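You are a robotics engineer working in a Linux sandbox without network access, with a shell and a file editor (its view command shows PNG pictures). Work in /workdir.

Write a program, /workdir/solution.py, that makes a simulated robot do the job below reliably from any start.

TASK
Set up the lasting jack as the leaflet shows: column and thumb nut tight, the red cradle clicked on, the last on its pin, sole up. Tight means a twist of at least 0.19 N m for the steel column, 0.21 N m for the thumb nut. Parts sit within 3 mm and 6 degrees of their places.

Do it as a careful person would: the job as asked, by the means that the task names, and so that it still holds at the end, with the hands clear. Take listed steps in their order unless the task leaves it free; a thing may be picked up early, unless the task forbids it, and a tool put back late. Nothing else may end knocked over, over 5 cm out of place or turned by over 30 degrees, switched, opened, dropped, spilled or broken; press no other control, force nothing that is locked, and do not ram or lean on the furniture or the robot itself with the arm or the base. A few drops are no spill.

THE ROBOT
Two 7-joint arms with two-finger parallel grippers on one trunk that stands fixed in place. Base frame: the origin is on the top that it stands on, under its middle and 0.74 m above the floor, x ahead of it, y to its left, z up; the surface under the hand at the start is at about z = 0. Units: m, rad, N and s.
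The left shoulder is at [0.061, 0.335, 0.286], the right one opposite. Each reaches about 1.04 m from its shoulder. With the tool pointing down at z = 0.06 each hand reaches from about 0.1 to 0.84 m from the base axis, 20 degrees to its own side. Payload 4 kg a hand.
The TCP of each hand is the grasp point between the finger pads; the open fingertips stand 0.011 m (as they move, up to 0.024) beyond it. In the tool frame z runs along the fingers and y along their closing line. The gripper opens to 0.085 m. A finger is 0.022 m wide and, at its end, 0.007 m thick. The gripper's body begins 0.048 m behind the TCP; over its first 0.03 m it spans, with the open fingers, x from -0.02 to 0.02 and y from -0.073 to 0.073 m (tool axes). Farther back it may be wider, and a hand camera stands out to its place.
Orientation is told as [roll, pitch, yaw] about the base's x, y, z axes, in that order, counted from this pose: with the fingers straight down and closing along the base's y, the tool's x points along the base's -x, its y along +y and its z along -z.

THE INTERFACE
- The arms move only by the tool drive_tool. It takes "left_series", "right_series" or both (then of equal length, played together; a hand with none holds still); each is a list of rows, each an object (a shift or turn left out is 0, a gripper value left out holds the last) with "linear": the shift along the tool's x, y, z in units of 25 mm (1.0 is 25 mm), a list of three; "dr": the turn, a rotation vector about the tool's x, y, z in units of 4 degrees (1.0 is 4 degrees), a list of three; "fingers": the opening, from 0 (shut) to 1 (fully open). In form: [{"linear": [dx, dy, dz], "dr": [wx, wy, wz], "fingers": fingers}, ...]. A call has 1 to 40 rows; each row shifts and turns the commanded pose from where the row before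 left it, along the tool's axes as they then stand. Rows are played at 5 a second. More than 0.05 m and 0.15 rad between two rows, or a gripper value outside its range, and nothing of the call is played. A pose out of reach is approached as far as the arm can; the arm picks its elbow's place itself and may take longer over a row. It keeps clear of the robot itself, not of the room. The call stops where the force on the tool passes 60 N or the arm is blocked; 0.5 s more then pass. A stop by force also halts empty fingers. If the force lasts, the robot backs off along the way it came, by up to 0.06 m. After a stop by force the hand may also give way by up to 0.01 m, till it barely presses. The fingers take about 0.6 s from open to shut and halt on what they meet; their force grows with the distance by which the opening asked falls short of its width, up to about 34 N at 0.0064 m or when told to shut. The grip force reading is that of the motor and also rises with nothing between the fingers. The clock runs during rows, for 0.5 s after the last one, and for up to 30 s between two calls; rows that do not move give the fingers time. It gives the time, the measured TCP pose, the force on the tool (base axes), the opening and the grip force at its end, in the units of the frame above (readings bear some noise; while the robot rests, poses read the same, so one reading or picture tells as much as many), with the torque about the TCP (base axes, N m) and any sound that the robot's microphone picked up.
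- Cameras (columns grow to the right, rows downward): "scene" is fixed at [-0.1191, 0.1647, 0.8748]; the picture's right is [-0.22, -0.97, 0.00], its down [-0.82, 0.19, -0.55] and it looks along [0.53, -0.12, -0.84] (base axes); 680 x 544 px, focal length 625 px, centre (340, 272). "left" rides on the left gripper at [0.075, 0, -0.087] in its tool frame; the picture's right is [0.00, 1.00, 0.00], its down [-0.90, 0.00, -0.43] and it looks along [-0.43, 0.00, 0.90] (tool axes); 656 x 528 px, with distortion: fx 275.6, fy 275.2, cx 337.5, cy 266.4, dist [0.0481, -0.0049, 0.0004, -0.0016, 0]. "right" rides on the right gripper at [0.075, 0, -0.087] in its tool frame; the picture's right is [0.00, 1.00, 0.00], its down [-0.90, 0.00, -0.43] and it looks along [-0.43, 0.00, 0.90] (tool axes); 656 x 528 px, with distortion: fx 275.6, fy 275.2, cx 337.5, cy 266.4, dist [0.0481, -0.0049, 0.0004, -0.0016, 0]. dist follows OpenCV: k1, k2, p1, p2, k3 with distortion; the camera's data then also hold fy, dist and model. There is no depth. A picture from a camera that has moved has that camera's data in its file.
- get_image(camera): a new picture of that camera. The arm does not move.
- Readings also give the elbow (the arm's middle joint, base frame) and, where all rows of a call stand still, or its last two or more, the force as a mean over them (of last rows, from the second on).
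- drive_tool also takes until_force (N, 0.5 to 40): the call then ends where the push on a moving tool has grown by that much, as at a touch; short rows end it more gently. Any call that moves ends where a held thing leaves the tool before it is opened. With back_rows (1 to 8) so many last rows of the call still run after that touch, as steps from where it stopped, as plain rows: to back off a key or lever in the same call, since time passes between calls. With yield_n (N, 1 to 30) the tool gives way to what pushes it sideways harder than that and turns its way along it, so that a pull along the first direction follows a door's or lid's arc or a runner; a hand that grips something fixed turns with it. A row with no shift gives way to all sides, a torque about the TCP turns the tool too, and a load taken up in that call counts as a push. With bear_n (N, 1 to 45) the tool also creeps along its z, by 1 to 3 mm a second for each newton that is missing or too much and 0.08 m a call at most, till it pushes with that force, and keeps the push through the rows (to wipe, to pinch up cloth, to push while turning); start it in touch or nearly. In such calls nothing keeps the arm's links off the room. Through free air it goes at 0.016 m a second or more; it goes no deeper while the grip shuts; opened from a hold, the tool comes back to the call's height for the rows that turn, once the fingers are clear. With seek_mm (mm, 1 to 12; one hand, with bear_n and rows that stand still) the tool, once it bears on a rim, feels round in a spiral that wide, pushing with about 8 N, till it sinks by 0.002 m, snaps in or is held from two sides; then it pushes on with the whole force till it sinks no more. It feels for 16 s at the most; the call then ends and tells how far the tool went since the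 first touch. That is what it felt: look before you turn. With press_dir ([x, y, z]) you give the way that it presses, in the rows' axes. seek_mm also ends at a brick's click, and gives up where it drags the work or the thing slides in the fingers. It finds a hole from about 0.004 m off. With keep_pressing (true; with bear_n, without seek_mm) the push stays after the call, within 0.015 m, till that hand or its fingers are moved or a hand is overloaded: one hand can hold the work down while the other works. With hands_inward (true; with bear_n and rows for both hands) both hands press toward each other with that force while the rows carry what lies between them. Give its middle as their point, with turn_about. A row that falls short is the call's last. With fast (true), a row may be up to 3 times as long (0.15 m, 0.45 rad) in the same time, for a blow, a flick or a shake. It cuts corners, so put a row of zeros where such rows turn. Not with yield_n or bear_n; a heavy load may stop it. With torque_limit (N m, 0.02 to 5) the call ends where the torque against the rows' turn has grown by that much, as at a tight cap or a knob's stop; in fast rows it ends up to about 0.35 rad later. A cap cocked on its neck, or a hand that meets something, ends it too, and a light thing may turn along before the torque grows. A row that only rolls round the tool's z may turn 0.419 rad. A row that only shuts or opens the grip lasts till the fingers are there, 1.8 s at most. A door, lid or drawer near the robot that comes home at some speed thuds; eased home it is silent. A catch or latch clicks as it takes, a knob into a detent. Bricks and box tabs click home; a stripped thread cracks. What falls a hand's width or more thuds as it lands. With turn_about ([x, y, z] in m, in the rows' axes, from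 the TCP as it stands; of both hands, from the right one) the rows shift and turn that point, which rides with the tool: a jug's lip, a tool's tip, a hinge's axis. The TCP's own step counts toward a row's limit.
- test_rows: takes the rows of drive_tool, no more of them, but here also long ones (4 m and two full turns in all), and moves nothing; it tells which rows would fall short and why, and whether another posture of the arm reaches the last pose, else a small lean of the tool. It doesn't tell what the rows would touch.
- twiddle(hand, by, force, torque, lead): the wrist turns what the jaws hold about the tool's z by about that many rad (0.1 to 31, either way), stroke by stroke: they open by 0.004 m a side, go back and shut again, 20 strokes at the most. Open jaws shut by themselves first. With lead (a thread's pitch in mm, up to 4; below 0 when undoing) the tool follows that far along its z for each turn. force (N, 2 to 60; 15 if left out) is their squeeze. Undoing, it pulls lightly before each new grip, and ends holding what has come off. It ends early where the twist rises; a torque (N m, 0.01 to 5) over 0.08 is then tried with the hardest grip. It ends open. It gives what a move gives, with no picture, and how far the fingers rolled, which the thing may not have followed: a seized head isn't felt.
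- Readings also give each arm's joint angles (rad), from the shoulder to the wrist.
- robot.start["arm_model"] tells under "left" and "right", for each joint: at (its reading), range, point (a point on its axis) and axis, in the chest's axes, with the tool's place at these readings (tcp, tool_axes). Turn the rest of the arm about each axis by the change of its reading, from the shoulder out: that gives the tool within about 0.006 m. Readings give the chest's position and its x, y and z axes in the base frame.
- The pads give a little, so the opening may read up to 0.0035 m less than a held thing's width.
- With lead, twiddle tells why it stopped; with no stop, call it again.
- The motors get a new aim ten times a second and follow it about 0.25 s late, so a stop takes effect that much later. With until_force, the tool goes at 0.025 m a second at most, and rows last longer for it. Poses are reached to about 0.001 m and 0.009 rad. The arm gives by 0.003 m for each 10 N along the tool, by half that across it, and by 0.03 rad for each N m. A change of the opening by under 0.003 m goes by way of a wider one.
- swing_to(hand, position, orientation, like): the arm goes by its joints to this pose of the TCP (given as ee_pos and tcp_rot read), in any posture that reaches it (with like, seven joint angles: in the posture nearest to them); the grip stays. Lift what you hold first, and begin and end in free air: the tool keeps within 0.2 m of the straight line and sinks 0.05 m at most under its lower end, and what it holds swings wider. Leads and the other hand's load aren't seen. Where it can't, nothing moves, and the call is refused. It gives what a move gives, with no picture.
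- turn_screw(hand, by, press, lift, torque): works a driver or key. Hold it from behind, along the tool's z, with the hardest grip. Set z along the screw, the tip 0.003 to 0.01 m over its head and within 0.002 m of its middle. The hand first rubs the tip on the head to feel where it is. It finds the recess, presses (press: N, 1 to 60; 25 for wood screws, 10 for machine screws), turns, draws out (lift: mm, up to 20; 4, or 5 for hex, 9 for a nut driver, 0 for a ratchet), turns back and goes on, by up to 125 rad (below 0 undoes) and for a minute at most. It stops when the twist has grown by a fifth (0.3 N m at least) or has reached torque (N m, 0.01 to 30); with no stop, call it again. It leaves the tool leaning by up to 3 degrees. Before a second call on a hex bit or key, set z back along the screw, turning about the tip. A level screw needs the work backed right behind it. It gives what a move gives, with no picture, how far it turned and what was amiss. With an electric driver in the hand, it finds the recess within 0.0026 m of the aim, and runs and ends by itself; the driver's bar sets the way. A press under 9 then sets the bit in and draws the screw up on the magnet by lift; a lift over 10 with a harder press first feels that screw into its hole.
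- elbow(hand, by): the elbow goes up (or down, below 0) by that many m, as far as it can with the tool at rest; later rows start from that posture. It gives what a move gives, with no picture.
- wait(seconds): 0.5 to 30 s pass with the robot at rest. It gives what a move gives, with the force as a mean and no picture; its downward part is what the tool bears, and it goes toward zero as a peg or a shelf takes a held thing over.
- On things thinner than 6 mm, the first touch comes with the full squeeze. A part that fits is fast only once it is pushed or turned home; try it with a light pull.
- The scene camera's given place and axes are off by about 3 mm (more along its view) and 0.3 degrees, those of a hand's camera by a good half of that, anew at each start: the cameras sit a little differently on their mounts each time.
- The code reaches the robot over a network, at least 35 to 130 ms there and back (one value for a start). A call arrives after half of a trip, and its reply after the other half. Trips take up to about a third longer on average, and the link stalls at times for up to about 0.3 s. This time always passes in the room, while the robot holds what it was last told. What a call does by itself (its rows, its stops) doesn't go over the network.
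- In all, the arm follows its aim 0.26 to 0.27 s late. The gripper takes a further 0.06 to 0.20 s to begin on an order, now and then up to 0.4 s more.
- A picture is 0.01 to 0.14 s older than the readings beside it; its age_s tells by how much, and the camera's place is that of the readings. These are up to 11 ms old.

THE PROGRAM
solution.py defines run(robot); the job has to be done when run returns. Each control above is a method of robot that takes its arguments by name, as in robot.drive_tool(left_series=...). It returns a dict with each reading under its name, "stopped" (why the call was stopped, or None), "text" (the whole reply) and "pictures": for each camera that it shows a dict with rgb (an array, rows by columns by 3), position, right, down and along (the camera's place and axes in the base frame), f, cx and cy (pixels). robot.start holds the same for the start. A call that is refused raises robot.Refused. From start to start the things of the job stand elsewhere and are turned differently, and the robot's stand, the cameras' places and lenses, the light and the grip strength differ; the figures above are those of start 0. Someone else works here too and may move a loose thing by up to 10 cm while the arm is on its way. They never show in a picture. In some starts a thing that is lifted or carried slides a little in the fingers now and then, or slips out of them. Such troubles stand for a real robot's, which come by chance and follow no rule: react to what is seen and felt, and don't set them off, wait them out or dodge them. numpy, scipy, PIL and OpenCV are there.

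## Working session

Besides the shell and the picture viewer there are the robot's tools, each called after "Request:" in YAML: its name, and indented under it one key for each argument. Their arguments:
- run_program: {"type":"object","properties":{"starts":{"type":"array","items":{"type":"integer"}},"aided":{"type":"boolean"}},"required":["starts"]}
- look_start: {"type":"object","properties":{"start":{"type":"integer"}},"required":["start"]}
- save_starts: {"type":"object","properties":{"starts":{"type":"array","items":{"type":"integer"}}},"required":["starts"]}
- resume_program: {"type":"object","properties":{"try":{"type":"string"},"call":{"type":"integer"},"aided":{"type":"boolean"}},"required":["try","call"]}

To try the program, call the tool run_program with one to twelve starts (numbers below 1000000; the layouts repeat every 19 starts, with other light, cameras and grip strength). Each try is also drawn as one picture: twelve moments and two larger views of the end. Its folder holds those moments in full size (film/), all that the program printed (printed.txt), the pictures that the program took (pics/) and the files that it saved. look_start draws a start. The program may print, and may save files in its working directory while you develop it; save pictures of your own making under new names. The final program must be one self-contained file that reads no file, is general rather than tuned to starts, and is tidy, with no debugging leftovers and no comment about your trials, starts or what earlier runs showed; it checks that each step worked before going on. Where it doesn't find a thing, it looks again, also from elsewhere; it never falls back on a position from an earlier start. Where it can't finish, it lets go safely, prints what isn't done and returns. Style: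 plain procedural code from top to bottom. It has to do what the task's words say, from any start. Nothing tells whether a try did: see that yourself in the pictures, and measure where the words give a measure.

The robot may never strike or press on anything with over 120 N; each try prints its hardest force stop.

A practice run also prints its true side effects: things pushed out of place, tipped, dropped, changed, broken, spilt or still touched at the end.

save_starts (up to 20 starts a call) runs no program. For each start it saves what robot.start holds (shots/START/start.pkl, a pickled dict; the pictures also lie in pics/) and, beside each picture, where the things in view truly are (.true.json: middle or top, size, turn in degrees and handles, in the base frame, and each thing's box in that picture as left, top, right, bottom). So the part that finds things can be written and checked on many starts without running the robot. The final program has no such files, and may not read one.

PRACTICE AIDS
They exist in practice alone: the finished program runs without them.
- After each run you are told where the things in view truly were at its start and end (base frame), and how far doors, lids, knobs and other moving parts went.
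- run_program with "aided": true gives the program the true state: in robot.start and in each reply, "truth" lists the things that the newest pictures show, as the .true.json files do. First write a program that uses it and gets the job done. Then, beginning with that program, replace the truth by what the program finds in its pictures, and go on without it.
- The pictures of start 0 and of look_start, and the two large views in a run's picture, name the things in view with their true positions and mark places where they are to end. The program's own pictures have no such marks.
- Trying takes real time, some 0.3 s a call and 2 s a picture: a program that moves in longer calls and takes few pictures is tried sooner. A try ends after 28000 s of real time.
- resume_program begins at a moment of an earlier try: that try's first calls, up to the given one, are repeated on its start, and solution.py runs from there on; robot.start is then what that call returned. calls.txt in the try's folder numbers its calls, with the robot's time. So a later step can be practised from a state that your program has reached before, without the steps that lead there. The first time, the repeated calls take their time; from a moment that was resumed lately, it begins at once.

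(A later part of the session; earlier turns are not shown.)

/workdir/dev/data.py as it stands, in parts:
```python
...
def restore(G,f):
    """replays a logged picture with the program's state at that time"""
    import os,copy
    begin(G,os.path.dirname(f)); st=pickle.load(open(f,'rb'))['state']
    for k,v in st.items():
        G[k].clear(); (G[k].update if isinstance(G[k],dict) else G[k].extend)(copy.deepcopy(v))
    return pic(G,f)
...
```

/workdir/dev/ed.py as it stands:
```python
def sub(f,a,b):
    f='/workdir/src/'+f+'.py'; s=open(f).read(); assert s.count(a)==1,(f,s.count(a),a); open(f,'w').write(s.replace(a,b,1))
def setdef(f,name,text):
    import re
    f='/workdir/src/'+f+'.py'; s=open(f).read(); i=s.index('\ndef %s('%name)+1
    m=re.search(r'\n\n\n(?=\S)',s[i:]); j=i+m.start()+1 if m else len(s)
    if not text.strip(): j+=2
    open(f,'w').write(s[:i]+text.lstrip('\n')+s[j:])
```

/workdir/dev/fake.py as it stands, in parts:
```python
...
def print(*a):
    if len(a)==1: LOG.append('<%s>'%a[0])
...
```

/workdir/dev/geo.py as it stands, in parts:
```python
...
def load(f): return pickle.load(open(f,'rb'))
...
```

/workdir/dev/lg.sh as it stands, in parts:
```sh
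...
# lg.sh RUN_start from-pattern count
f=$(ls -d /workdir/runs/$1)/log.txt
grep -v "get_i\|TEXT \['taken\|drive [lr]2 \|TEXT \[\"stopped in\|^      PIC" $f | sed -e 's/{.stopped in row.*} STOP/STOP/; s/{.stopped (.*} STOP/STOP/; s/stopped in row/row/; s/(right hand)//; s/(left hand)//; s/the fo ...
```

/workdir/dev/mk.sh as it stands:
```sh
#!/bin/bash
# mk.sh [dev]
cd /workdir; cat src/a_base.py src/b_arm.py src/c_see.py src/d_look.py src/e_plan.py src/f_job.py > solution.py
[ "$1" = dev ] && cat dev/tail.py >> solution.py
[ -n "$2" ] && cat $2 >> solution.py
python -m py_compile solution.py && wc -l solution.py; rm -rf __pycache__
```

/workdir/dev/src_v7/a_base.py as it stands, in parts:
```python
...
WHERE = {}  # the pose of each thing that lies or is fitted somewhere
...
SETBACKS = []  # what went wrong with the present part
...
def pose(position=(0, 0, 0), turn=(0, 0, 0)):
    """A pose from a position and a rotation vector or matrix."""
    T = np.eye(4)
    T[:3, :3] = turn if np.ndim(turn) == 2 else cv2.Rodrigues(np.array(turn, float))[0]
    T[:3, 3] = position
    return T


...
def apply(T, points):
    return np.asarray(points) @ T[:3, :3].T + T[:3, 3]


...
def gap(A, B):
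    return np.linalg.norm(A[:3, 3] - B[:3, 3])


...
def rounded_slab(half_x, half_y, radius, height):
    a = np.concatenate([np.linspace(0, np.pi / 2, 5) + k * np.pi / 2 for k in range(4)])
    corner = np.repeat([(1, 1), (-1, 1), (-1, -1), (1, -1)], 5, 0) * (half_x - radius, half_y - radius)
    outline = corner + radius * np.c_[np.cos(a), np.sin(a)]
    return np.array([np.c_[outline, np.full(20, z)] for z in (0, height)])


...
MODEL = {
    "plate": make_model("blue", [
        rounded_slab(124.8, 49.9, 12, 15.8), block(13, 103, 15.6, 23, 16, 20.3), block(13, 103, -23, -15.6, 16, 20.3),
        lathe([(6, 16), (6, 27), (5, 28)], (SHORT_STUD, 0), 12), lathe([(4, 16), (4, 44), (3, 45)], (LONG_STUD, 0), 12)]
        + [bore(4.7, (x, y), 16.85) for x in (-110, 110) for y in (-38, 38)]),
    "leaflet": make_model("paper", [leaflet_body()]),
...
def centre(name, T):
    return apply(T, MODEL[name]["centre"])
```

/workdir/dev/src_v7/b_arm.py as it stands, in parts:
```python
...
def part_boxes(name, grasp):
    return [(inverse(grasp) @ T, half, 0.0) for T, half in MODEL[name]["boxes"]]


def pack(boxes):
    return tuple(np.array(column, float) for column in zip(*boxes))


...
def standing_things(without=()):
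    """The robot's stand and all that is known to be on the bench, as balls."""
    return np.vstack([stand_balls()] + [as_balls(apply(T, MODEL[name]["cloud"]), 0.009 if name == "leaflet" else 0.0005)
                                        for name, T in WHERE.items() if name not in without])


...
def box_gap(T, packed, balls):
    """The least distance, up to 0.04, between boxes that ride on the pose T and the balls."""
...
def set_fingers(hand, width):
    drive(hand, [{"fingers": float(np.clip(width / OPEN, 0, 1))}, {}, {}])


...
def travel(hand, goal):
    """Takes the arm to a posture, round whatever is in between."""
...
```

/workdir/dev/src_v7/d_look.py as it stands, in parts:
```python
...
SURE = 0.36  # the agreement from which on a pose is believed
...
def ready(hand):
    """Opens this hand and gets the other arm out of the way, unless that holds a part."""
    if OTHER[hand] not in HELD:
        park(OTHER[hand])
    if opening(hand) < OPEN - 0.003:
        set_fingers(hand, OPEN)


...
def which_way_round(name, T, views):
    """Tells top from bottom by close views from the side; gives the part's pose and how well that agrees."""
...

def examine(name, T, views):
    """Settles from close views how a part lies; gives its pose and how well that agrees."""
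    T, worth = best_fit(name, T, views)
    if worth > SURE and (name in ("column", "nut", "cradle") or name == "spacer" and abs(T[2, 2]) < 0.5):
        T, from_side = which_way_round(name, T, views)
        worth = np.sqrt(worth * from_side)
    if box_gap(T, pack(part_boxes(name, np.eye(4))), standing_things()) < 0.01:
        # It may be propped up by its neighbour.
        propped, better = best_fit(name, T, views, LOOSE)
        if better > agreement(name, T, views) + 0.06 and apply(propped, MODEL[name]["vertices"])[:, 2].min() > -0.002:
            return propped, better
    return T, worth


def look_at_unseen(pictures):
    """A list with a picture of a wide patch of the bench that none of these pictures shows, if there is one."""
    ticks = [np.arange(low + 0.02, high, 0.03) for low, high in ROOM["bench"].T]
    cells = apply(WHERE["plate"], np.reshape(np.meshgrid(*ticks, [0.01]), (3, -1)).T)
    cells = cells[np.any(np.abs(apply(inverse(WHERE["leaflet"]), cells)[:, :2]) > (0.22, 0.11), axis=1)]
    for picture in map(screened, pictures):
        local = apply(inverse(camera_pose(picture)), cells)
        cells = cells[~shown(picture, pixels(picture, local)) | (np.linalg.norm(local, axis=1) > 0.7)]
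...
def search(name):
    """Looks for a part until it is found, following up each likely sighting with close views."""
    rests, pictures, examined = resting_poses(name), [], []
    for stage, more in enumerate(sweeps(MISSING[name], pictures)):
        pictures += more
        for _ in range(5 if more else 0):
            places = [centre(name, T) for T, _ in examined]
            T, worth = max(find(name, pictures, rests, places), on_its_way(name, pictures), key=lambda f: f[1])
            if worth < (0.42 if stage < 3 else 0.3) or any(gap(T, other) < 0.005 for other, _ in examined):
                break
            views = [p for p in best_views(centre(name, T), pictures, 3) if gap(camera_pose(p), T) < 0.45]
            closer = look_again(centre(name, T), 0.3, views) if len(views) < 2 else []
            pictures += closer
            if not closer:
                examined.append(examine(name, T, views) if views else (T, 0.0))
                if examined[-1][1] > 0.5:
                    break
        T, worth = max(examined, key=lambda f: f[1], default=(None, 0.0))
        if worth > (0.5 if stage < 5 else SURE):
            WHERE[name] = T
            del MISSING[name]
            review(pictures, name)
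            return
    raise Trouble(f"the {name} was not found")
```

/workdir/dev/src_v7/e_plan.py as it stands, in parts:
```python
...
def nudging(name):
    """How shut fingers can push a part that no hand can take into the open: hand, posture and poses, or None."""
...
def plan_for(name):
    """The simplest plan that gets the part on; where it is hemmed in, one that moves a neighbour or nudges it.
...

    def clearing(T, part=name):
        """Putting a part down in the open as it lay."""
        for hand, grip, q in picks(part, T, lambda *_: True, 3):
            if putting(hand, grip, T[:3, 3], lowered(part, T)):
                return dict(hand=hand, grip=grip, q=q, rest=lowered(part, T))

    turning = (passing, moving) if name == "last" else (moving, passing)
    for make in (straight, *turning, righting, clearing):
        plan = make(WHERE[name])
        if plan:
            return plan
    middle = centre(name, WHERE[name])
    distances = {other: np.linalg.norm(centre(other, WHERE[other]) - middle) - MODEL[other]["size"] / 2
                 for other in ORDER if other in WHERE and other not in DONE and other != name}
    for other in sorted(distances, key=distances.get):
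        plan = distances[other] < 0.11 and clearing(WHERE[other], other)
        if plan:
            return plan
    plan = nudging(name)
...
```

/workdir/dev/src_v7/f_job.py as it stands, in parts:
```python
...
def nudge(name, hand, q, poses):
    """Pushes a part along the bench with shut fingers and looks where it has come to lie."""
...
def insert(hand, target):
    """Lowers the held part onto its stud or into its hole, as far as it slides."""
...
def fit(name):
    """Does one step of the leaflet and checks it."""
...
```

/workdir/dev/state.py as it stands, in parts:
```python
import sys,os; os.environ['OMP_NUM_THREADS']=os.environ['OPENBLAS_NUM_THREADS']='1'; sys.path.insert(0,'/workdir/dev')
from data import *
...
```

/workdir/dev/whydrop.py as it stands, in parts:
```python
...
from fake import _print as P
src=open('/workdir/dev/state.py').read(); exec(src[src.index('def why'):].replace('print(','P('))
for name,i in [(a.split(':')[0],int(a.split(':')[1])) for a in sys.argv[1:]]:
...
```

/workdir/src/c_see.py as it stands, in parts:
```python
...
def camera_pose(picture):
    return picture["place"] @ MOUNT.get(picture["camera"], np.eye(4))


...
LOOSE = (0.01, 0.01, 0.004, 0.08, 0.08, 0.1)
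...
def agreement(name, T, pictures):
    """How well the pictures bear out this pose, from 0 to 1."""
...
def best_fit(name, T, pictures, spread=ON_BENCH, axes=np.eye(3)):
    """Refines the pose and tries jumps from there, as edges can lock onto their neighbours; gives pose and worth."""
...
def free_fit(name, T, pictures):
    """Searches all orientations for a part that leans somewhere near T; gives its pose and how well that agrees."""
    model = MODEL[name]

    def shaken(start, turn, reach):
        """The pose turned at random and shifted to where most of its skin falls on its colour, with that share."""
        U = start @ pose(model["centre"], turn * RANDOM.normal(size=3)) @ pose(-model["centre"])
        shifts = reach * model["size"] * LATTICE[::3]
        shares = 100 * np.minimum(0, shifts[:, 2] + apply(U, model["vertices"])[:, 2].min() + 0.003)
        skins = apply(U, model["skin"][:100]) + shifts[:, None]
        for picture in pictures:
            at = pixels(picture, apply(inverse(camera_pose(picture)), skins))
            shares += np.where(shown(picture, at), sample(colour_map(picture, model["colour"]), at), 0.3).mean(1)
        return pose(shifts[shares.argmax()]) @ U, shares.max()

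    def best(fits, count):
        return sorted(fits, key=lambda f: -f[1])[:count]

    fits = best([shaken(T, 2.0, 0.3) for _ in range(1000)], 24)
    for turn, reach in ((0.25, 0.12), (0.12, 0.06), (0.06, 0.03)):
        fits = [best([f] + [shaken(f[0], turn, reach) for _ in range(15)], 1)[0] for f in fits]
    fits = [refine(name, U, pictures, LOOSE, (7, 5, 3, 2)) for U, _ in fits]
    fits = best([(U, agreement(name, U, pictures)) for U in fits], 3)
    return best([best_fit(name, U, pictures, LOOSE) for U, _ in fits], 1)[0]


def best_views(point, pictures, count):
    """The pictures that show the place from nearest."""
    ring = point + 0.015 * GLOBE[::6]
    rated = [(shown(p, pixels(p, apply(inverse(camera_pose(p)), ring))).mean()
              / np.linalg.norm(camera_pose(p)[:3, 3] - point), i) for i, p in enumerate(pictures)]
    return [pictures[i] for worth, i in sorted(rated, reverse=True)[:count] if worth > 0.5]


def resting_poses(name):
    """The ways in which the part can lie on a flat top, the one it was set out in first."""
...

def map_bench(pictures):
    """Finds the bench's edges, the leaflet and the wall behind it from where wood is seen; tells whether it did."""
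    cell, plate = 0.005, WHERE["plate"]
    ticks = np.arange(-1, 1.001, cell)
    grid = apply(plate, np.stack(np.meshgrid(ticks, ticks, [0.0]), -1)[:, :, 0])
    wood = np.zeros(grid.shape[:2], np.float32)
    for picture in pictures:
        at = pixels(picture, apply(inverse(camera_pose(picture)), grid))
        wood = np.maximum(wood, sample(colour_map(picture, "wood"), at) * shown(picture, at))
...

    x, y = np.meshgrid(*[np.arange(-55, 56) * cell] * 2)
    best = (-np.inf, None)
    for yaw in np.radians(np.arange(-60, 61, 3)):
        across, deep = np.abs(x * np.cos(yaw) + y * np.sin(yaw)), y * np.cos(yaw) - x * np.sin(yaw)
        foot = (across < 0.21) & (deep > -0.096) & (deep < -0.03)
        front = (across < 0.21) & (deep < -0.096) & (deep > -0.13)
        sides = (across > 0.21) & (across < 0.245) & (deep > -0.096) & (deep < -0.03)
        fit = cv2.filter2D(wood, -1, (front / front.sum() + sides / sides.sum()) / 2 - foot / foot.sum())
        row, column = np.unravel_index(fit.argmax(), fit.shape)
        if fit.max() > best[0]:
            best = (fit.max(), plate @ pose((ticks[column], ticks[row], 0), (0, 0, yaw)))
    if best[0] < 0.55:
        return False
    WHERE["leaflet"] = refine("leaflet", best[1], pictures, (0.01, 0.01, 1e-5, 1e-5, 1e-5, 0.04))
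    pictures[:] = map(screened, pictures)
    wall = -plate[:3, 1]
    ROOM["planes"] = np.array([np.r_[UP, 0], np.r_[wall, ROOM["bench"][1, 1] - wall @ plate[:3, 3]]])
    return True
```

```bash
cd /workdir; cat > /tmp/e.py <<'E'
import sys; sys.path.insert(0,'/workdir/dev')
from ed import *
sub('c_see','for _ in range(1000)], 24)','for _ in range(2000)], 30)')
setdef('d_look','examine','''
def examine(name, T, views):
    """Settles from close views how a part lies; gives its pose and how well that agrees."""
    def above_bench(U):
        return apply(U, MODEL[name]["vertices"])[:, 2].min() > -0.002

    T, worth = best_fit(name, T, views)
    may_lean = box_gap(T, pack(part_boxes(name, np.eye(4))), standing_things()) < 0.012
    if may_lean and worth < 0.6 and name != "spacer" and len(views) > 1:
        U, better = free_fit(name, T, views)
        if better > max(0.55, worth + 0.12) and above_bench(U):
            T, worth = U, better
    if worth > SURE and (name in ("column", "nut", "cradle") or name == "spacer" and abs(T[2, 2]) < 0.5):
        T, from_side = which_way_round(name, T, views)
        worth = np.sqrt(worth * from_side)
    if may_lean:
        U, better = best_fit(name, T, views, LOOSE)
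        if better > agreement(name, T, views) + 0.06 and above_bench(U):
            return U, better
    return T, worth
''')
sub('d_look','''            if worth < (0.42 if stage < 3 else 0.3) or any(gap(T, other) < 0.005 for other, _ in examined):
''','''            least = 0.42 if stage < 3 else 0.3 if stage < 7 else 0.15
            if worth < least or any(gap(T, other) < 0.005 for other, _ in examined):
''')
sub('e_plan','''    for make in (straight, *turning, righting, clearing):
        plan = make(WHERE[name])
        if plan:
''','''    # A part that keeps eluding the fingers may not lie as it seems; a push settles it anew.
    plan = nudging(name) if len(SETBACKS) in (8, 12) else None
    for make in (straight, *turning, righting, clearing):
        plan = plan or make(WHERE[name])
        if plan:
''')
sub('a_base','''    outline = corner + radius * np.c_[np.cos(a), np.sin(a)]
    return np.array([np.c_[outline,''','''    rim = corner + radius * np.c_[np.cos(a), np.sin(a)]
    return np.array([np.c_[rim,''')
s=open('/workdir/src/c_see.py').read()
i=s.index('def map_bench'); t=s[i:].replace('fit = cv2','match = cv2').replace('fit.argmax(), fit.shape','match.argmax(), match.shape').replace('fit.max()','match.max()')
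open('/workdir/src/c_see.py','w').write(s[:i]+t)
E
python3 /tmp/e.py; python3 dev/lint.py; sed -n '/^def nudge/,/^def free_hands/p' src/f_job.py
cat > /tmp/t.py <<'E'
exec(open('/workdir/dev/state.py').read())
mode=sys.argv[1]
for d in sorted(glob.glob('/workdir/runs/037_start*'))[:5]:
    L=open(d+'/log.txt').read(); n=L[:L.index('< calibrate')].count('PIC v')
    ps=[restore(G,d+'/v%03d.pkl'%k) for k in range(n-6,n)]; restore(G,d+'/v%03d.pkl'%n); out=[]
    if mode=='false':
        for name in ('column','slide'):
            T=WHERE['plate']@pose((0.06,0.0,0.016))@resting_poses(name)[1]; T=pose((apply(WHERE['plate'],(0.06,0.01,0))-centre(name,T))*(1,1,0))@T
            U,w=free_fit(name,T,best_views(centre(name,T),ps,2)); out.append('%s %.2f'%(name,w))
    else:
        for name in ('column','slide','pin','nut','cradle','last'):
            T=WHERE[name]; v=[p for p in best_views(centre(name,T),ps,3) if gap(camera_pose(p),T)<0.4]
            if len(v)<2: continue
            U,w=free_fit(name,pose((0.008,-0.006,0.004))@T,v); out.append('%s %.2f/%.2f d%.0f t%.0f'%(name,w,agreement(name,T,v),np.linalg.norm(centre(name,U)-centre(name,T))*1000,np.degrees(np.arccos(U[2,2]))))
    print(mode,d[-7:],' | '.join(out),flush=True)
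E
python3 /tmp/t.py false > /tmp/o1.txt & python3 /tmp/t.py true > /tmp/o2.txt; wait; cat /tmp/o1.txt /tmp/o2.txt
```

```text
unused top ['run'] dups []
fetch unused ['T'] undefined [] shadows []
long [] lines 2188
def nudge(name, hand, q, poses):
    """Pushes a part along the bench with shut fingers and looks where it has come to lie."""
    ready(hand)
    set_fingers(hand, 0)
    travel(hand, q)
    start, end, away = poses
    if settle(hand, start, 0.001):
        glide(hand, end, until_force=6)
    glide(hand, pose(tool(hand)[:3, 3] - end[:3, 3]) @ away)
    lose(name)
    search(name)


def fetch(name):
    """Gets the part into a hand that can fit it, and tells which."""
    for _ in range(5):
        plan = plan_for(name)
        hand = plan["hand"]
        if "nudge" in plan:
            nudge(name, hand, plan["q"], plan["nudge"])
            continue
        pick_up(hand, plan["grip"], plan["q"])
        if "takes" in plan:
            pass_over(hand, plan["takes"])
            hand = OTHER[hand]
        if "rest" not in plan:
            return hand
        put_down(hand, plan["rest"], plan.get("useful", lambda T: True))
    raise Trouble(f"the {name} could not be brought into a hand the right way")


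def free_hands():
false start81 column 0.32 | slide 0.37
false start82 column 0.31 | slide 0.31
false start83 column 0.34 | slide 0.48
false start84 column 0.31 | slide 0.36
false start85 column 0.34 | slide 0.37
true start81 column 0.59/0.60 d15 t158 | slide 0.73/0.72 d0 t0 | pin 0.65/0.64 d0 t1 | cradle 0.88/0.89 d0 t1 | last 0.83/0.83 d1 t0
true start82 column 0.69/0.58 d16 t152 | slide 0.73/0.72 d0 t0 | pin 0.61/0.61 d4 t159 | nut 0.57/0.68 d2 t41 | cradle 0.83/0.84 d1 t1
true start83 column 0.50/0.76 d23 t137 | cradle 0.88/0.88 d0 t1 | last 0.74/0.84 d1 t5
true start84 column 0.71/0.58 d22 t148 | slide 0.71/0.71 d1 t1 | pin 0.54/0.52 d2 t172 | cradle 0.63/0.85 d21 t122
true start85 column 0.70/0.63 d10 t164 | slide 0.74/0.76 d0 t0 | pin 0.75/0.77 d0 t1
```

```bash
cd /workdir; cat > /tmp/e.py <<'E'
import sys; sys.path.insert(0,'/workdir/dev')
from ed import *
sub('e_plan','''    # A part that keeps eluding the fingers may not lie as it seems; a push settles it anew.
    plan = nudging(name) if len(SETBACKS) in (8, 12) else None
''','')
sub('e_plan','plan = plan or make(WHERE[name])','plan = make(WHERE[name])')
sub('d_look','''    if may_lean and worth < 0.6 and name != "spacer" and len(views) > 1:
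''','''    # The mirroring column and the black spacer stand out too little to be searched for in all orientations.
    if may_lean and worth < 0.6 and name not in ("column", "spacer") and len(views) > 1:
''')
sub('f_job','def nudge(name, hand, q, poses):','def nudge(name, plan):')
sub('f_job','''    ready(hand)
    set_fingers(hand, 0)
    travel(hand, q)
    start, end, away = poses
''','''    hand, (start, end, away) = plan["hand"], plan["nudge"]
    ready(hand)
    set_fingers(hand, 0)
    travel(hand, plan["q"])
''')
sub('f_job','''    for _ in range(5):
        plan = plan_for(name)
''','''    # A part that keeps eluding the fingers may not lie as it seems; a push settles it anew.
    plan = len(SETBACKS) in (8, 12) and nudging(name)
    if plan:
        nudge(name, plan)
    for _ in range(5):
        plan = plan_for(name)
''')
sub('f_job','nudge(name, hand, plan["q"], plan["nudge"])','nudge(name, plan)')
E
python3 /tmp/e.py; python3 dev/lint.py; cat dev/mkres.py; sed -n 409,420p runs/038_start102/log.txt | cut -c1-150
```

```text
unused top ['run'] dups []
fetch unused ['T'] undefined [] shadows []
long [] lines 2191
"""mkres.py RUN_startK CALL [code]: dev build that goes on from the state logged at the last picture up to that call"""
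import sys,glob,pickle,base64,os
import numpy as np
d='/workdir/runs/'+sys.argv[1]; n=int(sys.argv[2])
P=[pickle.load(open(f,'rb')) for f in sorted(glob.glob(d+'/v*.pkl'))]; p=[p for p in P if p['call']<=n][-1]
st=pickle.load(open(d+'/start.pkl','rb'))
blob=base64.b64encode(pickle.dumps((p['state'],{k:st[k] for k in ('arm_model','chest position')}))).decode()
print(p['call'],{k:list(p['state'][k]) for k in ('WHERE','HELD','MISSING','DONE')})
open('/tmp/res.py','w').write('''
import base64 as _b64
_ST,_START=_pk.loads(_b64.b64decode(%r))
_la=learn_arms
def learn_arms(start): _la(_START)
def survey():
    for k,v in _ST.items():
        g=globals()[k]; (g.update if isinstance(g,dict) else g.extend)(v)
%s
'''%(blob,sys.argv[3] if len(sys.argv)>3 else ''))
os.system('/workdir/dev/mk.sh dev /tmp/res.py')
< pick_up slide missing [] cpu 0.4
   #245 571.5 swing r p[302.3 58.6 165.0] r[0.0 -0.1 -177.5] F[0.4, -0.1, -2.4] T[0.02, -0.04, -0.01] w17.9 g23 dq 0.00   
   #246 573.5 swing r p[325.5 62.1 169.3] r[-0.1 0.0 165.3] F[0.0, -0.1, -0.3] T[-0.01, 0.01, -0.01] w0.0 g20 dq 1.15 OFFPOSTURE like [ 0.81  0.63 -0.
      TEXT ['stopped (right hand): the held thing left the tool; the commanded pose is now the measured one']
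!! travel TROUBLE the slide slipped out of the fingers
!! fit TROUBLE the slide slipped out of the fingers
> free_hands  
   #247 575.1 drive r3 p[325.0 61.9 169.1] r[-0.1 0.0 165.3] F[0.1, -0.2, -0.5] T[0.02, 0.0, -0.03] w30.1 g0   
   #248 576.6 drive r5 p[325.5 62.4 200.5] r[-0.1 0.0 165.3] F[1.4, 0.4, 0.4] T[0.01, 0.03, 0.01] w30.1 g0   
< free_hands  cpu 0.0
> fit =========== slide 
> search slide 
```

```bash
cd /workdir; sed -n 421,427p runs/038_start102/log.txt | cut -c1-60; python3 dev/mkres.py 038_start102 253
```

```text
   #249 578.5 drive r3 p[325.5 62.4 200.3] r[-0.1 0.0 165.3]
   #250 580.0 swing r p[301.3 28.7 227.4] r[-0.4 0.1 180.0] 
   #251 580.9 drive r2 p[301.4 28.2 226.9] r[-0.3 0.1 179.9]
   #252 580.9 get_i r  {'taken': ''} 
      TEXT ['taken']
      PIC v034
< find slide [317.8 23.4 61.4] tilt 127.8 yaw -103.4 0.43 | 
2311 solution.py
252 {'WHERE': ['plate', 'leaflet', 'last', 'cradle', 'nut', 'spacer', 'holder', 'column', 'pin'], 'HELD': [], 'MISSING': ['slide'], 'DONE': ['column', 'pin']}
```

Request:
resume_program:
  try: "038_start102"
  call: 252
  aided: true

```text
start 102: the program ran to its end; ended at 3130 s after 1056 calls; force stops 0; side effects: jack spacer on the floor; picture: runs/039_start102/film.png
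truly, at the start (base frame, m): brass pin middle [0.728, -0.17, 0.026], turned 163.0 degrees; toe slide middle [0.223, 0.012, 0.057], turned 5.0 degrees; black spacer middle [0.199, -0.093, 0.005], turned 57.0 degrees; green last middle [0.608, 0.185, 0.033], turned -84.0 degrees; steel column middle [0.432, 0.195, 0.038], turned -85.0 degrees; thumb nut middle [0.166, 0.198, 0.009], turned 177.0 degrees; toe cradle middle [0.427, -0.116, 0.011], turned -51.0 degrees; leaflet middle [0.471, -0.275, 0.133], turned 175.0 degrees; pin holder middle [0.68, -0.03, 0.008], turned -175.0 degrees
truly, at the end (base frame, m): brass pin middle [0.56, 0.028, 0.029], turned -135.0 degrees; toe slide middle [0.393, 0.06, 0.073], turned -180.0 degrees; green last middle [0.608, 0.185, 0.033], turned -84.0 degrees; steel column middle [0.447, 0.185, 0.016], turned -168.0 degrees; thumb nut middle [0.166, 0.198, 0.009], turned 177.0 degrees; toe cradle middle [0.427, -0.116, 0.011], turned -51.0 degrees
Setback: the spacer slipped out of the fingers.
Setback: there is no free way for the right arm.
Setback: there is no free way for the right arm.
Setback: there is no free way for the right arm.
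Setback: there is no free way for the right arm.
Setback: the spacer did not lie as expected.
Setback: there is no free way for the right arm.
Setback: there is no free way for the right arm.
Setback: the spacer did not lie as expected.
Setback: no hand can take the spacer as it lies.
Setback: no hand can take the spacer as it lies.
Setback: the spacer was not found.
Setback: there is no free way for the right arm.
Setback: there is no free way for the right arm.
Setback: the spacer did not lie as expected.
Setback: there is no free way for the right arm.
Not done: spacer, nut, cradle, last.
```

```bash
cd /workdir; python3 - <<'E'
import pickle
t=pickle.load(open('/workdir/runs/039_start102/v000.pkl','rb'))['truth']; t=t['things'] if isinstance(t,dict) else t
print([(x['name'],x['centre'],x.get('tilt')) for x in t])
E
grep -n "^<\|^>\|^!!" runs/039_start102/log.txt | grep -v "on_its_way\|free_hands\|lose\|fit TROUBLE" | head -42 | cut -c1-175; grep -B6 -m1 "TROUBLE the spacer slipped" runs/039_start102/log.txt | cut -c1-200
```

```text
[('brass pin', [0.527, 0.059, 0.054], 0), ('toe slide', [0.502, 0.066, 0.063], 94), ('black spacer', [0.199, -0.093, 0.005], 0), ('green last', [0.608, 0.185, 0.033], 0), ('steel column', [0.483, 0.149, 0.016], 89), ('thumb nut', [0.166, 0.198, 0.009], 0), ('toe cradle', [0.427, -0.116, 0.011], 0), ('leaflet', [0.471, -0.275, 0.133], 0), ('pin holder', [0.68, -0.03, 0.008], 0)]
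1:> fit =========== slide 
2:> search slide 
8:< find slide [468.2 135.4 45.6] tilt 127.8 yaw 94.7 0.40 | err [-30.1 24.9 -52.0] true tilt 94 yaw 34.0 cpu 1.0
15:< find slide [457.9 36.5 61.4] tilt 127.8 yaw -119.6 0.49 | err [-22.0 9.3 -36.2] true tilt 94 yaw 34.0 cpu 1.7
23:< find slide [445.8 87.9 15.6] tilt 93.6 yaw 179.8 0.42 | err [-55.9 78.3 -51.0] true tilt 94 yaw 34.0 cpu 3.4
27:< examine slide [445.9 87.9 15.6] tilt 93.6 yaw 179.7 0.42 | err [-55.8 78.3 -51.0] true tilt 94 yaw 34.0 cpu 6.2
28:< find slide [525.2 123.2 31.4] tilt 93.6 yaw 122.8 0.40 | err [-24.2 26.7 -35.2] true tilt 94 yaw 34.0 cpu 3.1
53:< find slide [454.8 35.1 66.3] tilt 93.6 yaw 33.8 0.66 | err [-0.4 0.4 -0.2] true tilt 94 yaw 34.0 cpu 4.4
57:< examine slide [454.8 35.0 66.3] tilt 93.6 yaw 33.8 0.66 | err [-0.4 0.4 -0.2] true tilt 94 yaw 34.0 cpu 0.3
58:< search slide[454.8 35.0 66.3] tilt 93.6 yaw 33.8 | err [-0.4 0.4 -0.2] true tilt 94 yaw 34.0 cpu 20.9
59:< plan_for slide slide ['takes'] left w30 tilt 0 q [ 0.63   0.564  0.     1.548 -0.     1.03  -1.22 ] cpu 1.1
60:> pick_up left slide [454.8 35.0 66.3] tilt 93.6 yaw 33.8 
78:< pick_up slide missing [] cpu 0.1
79:> pass_over left 
88:> check_grasp left slide 
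94:< check_grasp part moved in tool axes [0.0 0.0 0.0] [0.0 0.0 0.0] | err [0.3 -0.2 -0.7] true tilt 61 yaw 52.0 -> [363.6 135.9 203.3] tilt 61.4 yaw 52.6 cpu 0.1
111:> check_grasp right slide 
117:< check_grasp part moved in tool axes [0.0 0.0 0.0] [0.0 0.0 0.0] | err [-0.1 -0.6 -0.2] true tilt 61 yaw 52.0 -> [363.3 135.6 202.7] tilt 61.3 yaw 52.7 cpu 0.1
120:< pass_over  cpu 0.6
122:> insert right [393.8 60.3 16.0] tilt 0.0 yaw 179.9 
123:> check_grasp right slide {'doubt': False}
138:< look_at_load 1 cpu 0.7
144:< check_grasp part moved in tool axes [3.9 0.1 2.4] [0.3 -4.5 -0.2] | err [-0.3 -0.3 -0.2] true tilt 4 yaw 180.0 -> [394.0 67.1 82.5] tilt 4.5 yaw 179.5 cpu 1.2
150:< insert off seat [0.5 -0.2 3.4] cpu 1.2
159:< confirm slide cpu 0.0
160:< fit slide cpu 24.0
161:> fit =========== spacer 
162:< plan_for spacer spacer [] left w26 tilt 0 q [ 1.249  0.548 -0.     1.795  0.     0.798  0.06 ] cpu 0.2
163:> pick_up left spacer [199.3 -92.0 -0.0] tilt 0.0 yaw 0.0 
182:< pick_up spacer missing [] cpu 0.1
184:> insert left [362.3 60.4 26.0] tilt 0.0 yaw 29.9 
185:> check_grasp left spacer {'doubt': False}
191:< check_grasp part moved in tool axes [0.0 0.0 0.0] [0.0 0.0 0.0] | err [0.2 0.5 0.2] true tilt 0 yaw 87.0 -> [362.2 60.5 84.7] tilt 0.2 yaw 29.6 cpu 0.1
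194:!! insert TROUBLE the spacer slipped out of the fingers
202:> fit =========== spacer 
203:> search spacer 
210:< find spacer [404.5 36.6 28.6] tilt 90.0 yaw 179.9 0.79 | err [1177.5 -1836.9 755.6] true tilt 90 yaw 141.0 cpu 0.3
218:< find spacer [498.6 130.6 -0.0] tilt 0.0 yaw -0.0 0.42 | err [1453.6 -1896.4 731.5] true tilt 90 yaw 141.0 cpu 0.7
226:< find spacer [572.3 14.1 12.8] tilt 90.0 yaw -154.2 0.52 | err [1525.3 -2008.8 739.8] true tilt 90 yaw 141.0 cpu 1.1
234:< find spacer [495.3 133.3 0.0] tilt 0.0 yaw 0.0 0.36 | err [1450.3 -1893.7 731.5] true tilt 90 yaw 141.0 cpu 1.3
257:< find spacer [495.3 133.3 0.0] tilt 0.0 yaw 0.0 0.36 | err [1450.3 -1893.7 731.5] true tilt 90 yaw 141.0 cpu 1.5
281:< find spacer [-96.4 -439.4 -0.0] tilt 0.0 yaw 0.0 0.36 | err [858.6 -2466.4 731.5] true tilt 90 yaw 141.0 cpu 1.9
      TEXT ['taken']
      PIC v016
  fit spacer 0.56 moved [-0.0 0.1 -0.3] 0.9  | err [0.2 0.6 -0.1] true tilt 0 yaw 87.0
< check_grasp part moved in tool axes [0.0 0.0 0.0] [0.0 0.0 0.0] | err [0.2 0.5 0.2] true tilt 0 yaw 87.0 -> [362.2 60.5 84.7] tilt 0.2 yaw 29.6 cpu 0.1
   #104 790.7 drive l5 p[363.6 60.9 84.5] r[-0.3 0.0 135.1] F[0.7, -0.6, 0.6] T[-0.04, 0.01, -0.01] w0.1 g18 {'until_force': 6} {'stopped in row 2 (left hand)': 'the held thing left the tool; the comm
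      TEXT ['stopped in row 2 (left hand): the held thing left the tool; the commanded pose is now the measured one']
!! insert TROUBLE the spacer slipped out of the fingers
```

```bash
cd /workdir && ls runs | tail -5 && wc -l src/* && cat dev/mk.sh && grep -n "no free way" runs/039_start102/log.txt | head -20
```

```text
038_start96
038_start97
038_start98
038_start99
039_start102
   245 src/a_base.py
   410 src/b_arm.py
   479 src/c_see.py
   281 src/d_look.py
   335 src/e_plan.py
   441 src/f_job.py
  2191 total
#!/bin/bash
# mk.sh [dev]
cd /workdir; cat src/a_base.py src/b_arm.py src/c_see.py src/d_look.py src/e_plan.py src/f_job.py > solution.py
[ "$1" = dev ] && cat dev/tail.py >> solution.py
[ -n "$2" ] && cat $2 >> solution.py
python -m py_compile solution.py && wc -l solution.py; rm -rf __pycache__
306:!! travel TROUBLE there is no free way for the right arm
307:!! search TROUBLE there is no free way for the right arm
308:!! fit TROUBLE there is no free way for the right arm
398:!! travel TROUBLE there is no free way for the right arm
399:!! search TROUBLE there is no free way for the right arm
400:!! fit TROUBLE there is no free way for the right arm
507:!! travel TROUBLE there is no free way for the right arm
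508:!! search TROUBLE there is no free way for the right arm
509:!! fit TROUBLE there is no free way for the right arm
633:!! travel TROUBLE there is no free way for the right arm
634:!! search TROUBLE there is no free way for the right arm
635:!! fit TROUBLE there is no free way for the right arm
896:!! travel TROUBLE there is no free way for the right arm
897:!! search TROUBLE there is no free way for the right arm
898:!! fit TROUBLE there is no free way for the right arm
905:!! travel TROUBLE there is no free way for the right arm
906:!! search TROUBLE there is no free way for the right arm
907:!! fit TROUBLE there is no free way for the right arm
1814:!! travel TROUBLE there is no free way for the right arm
1815:!! search TROUBLE there is no free way for the right arm
```

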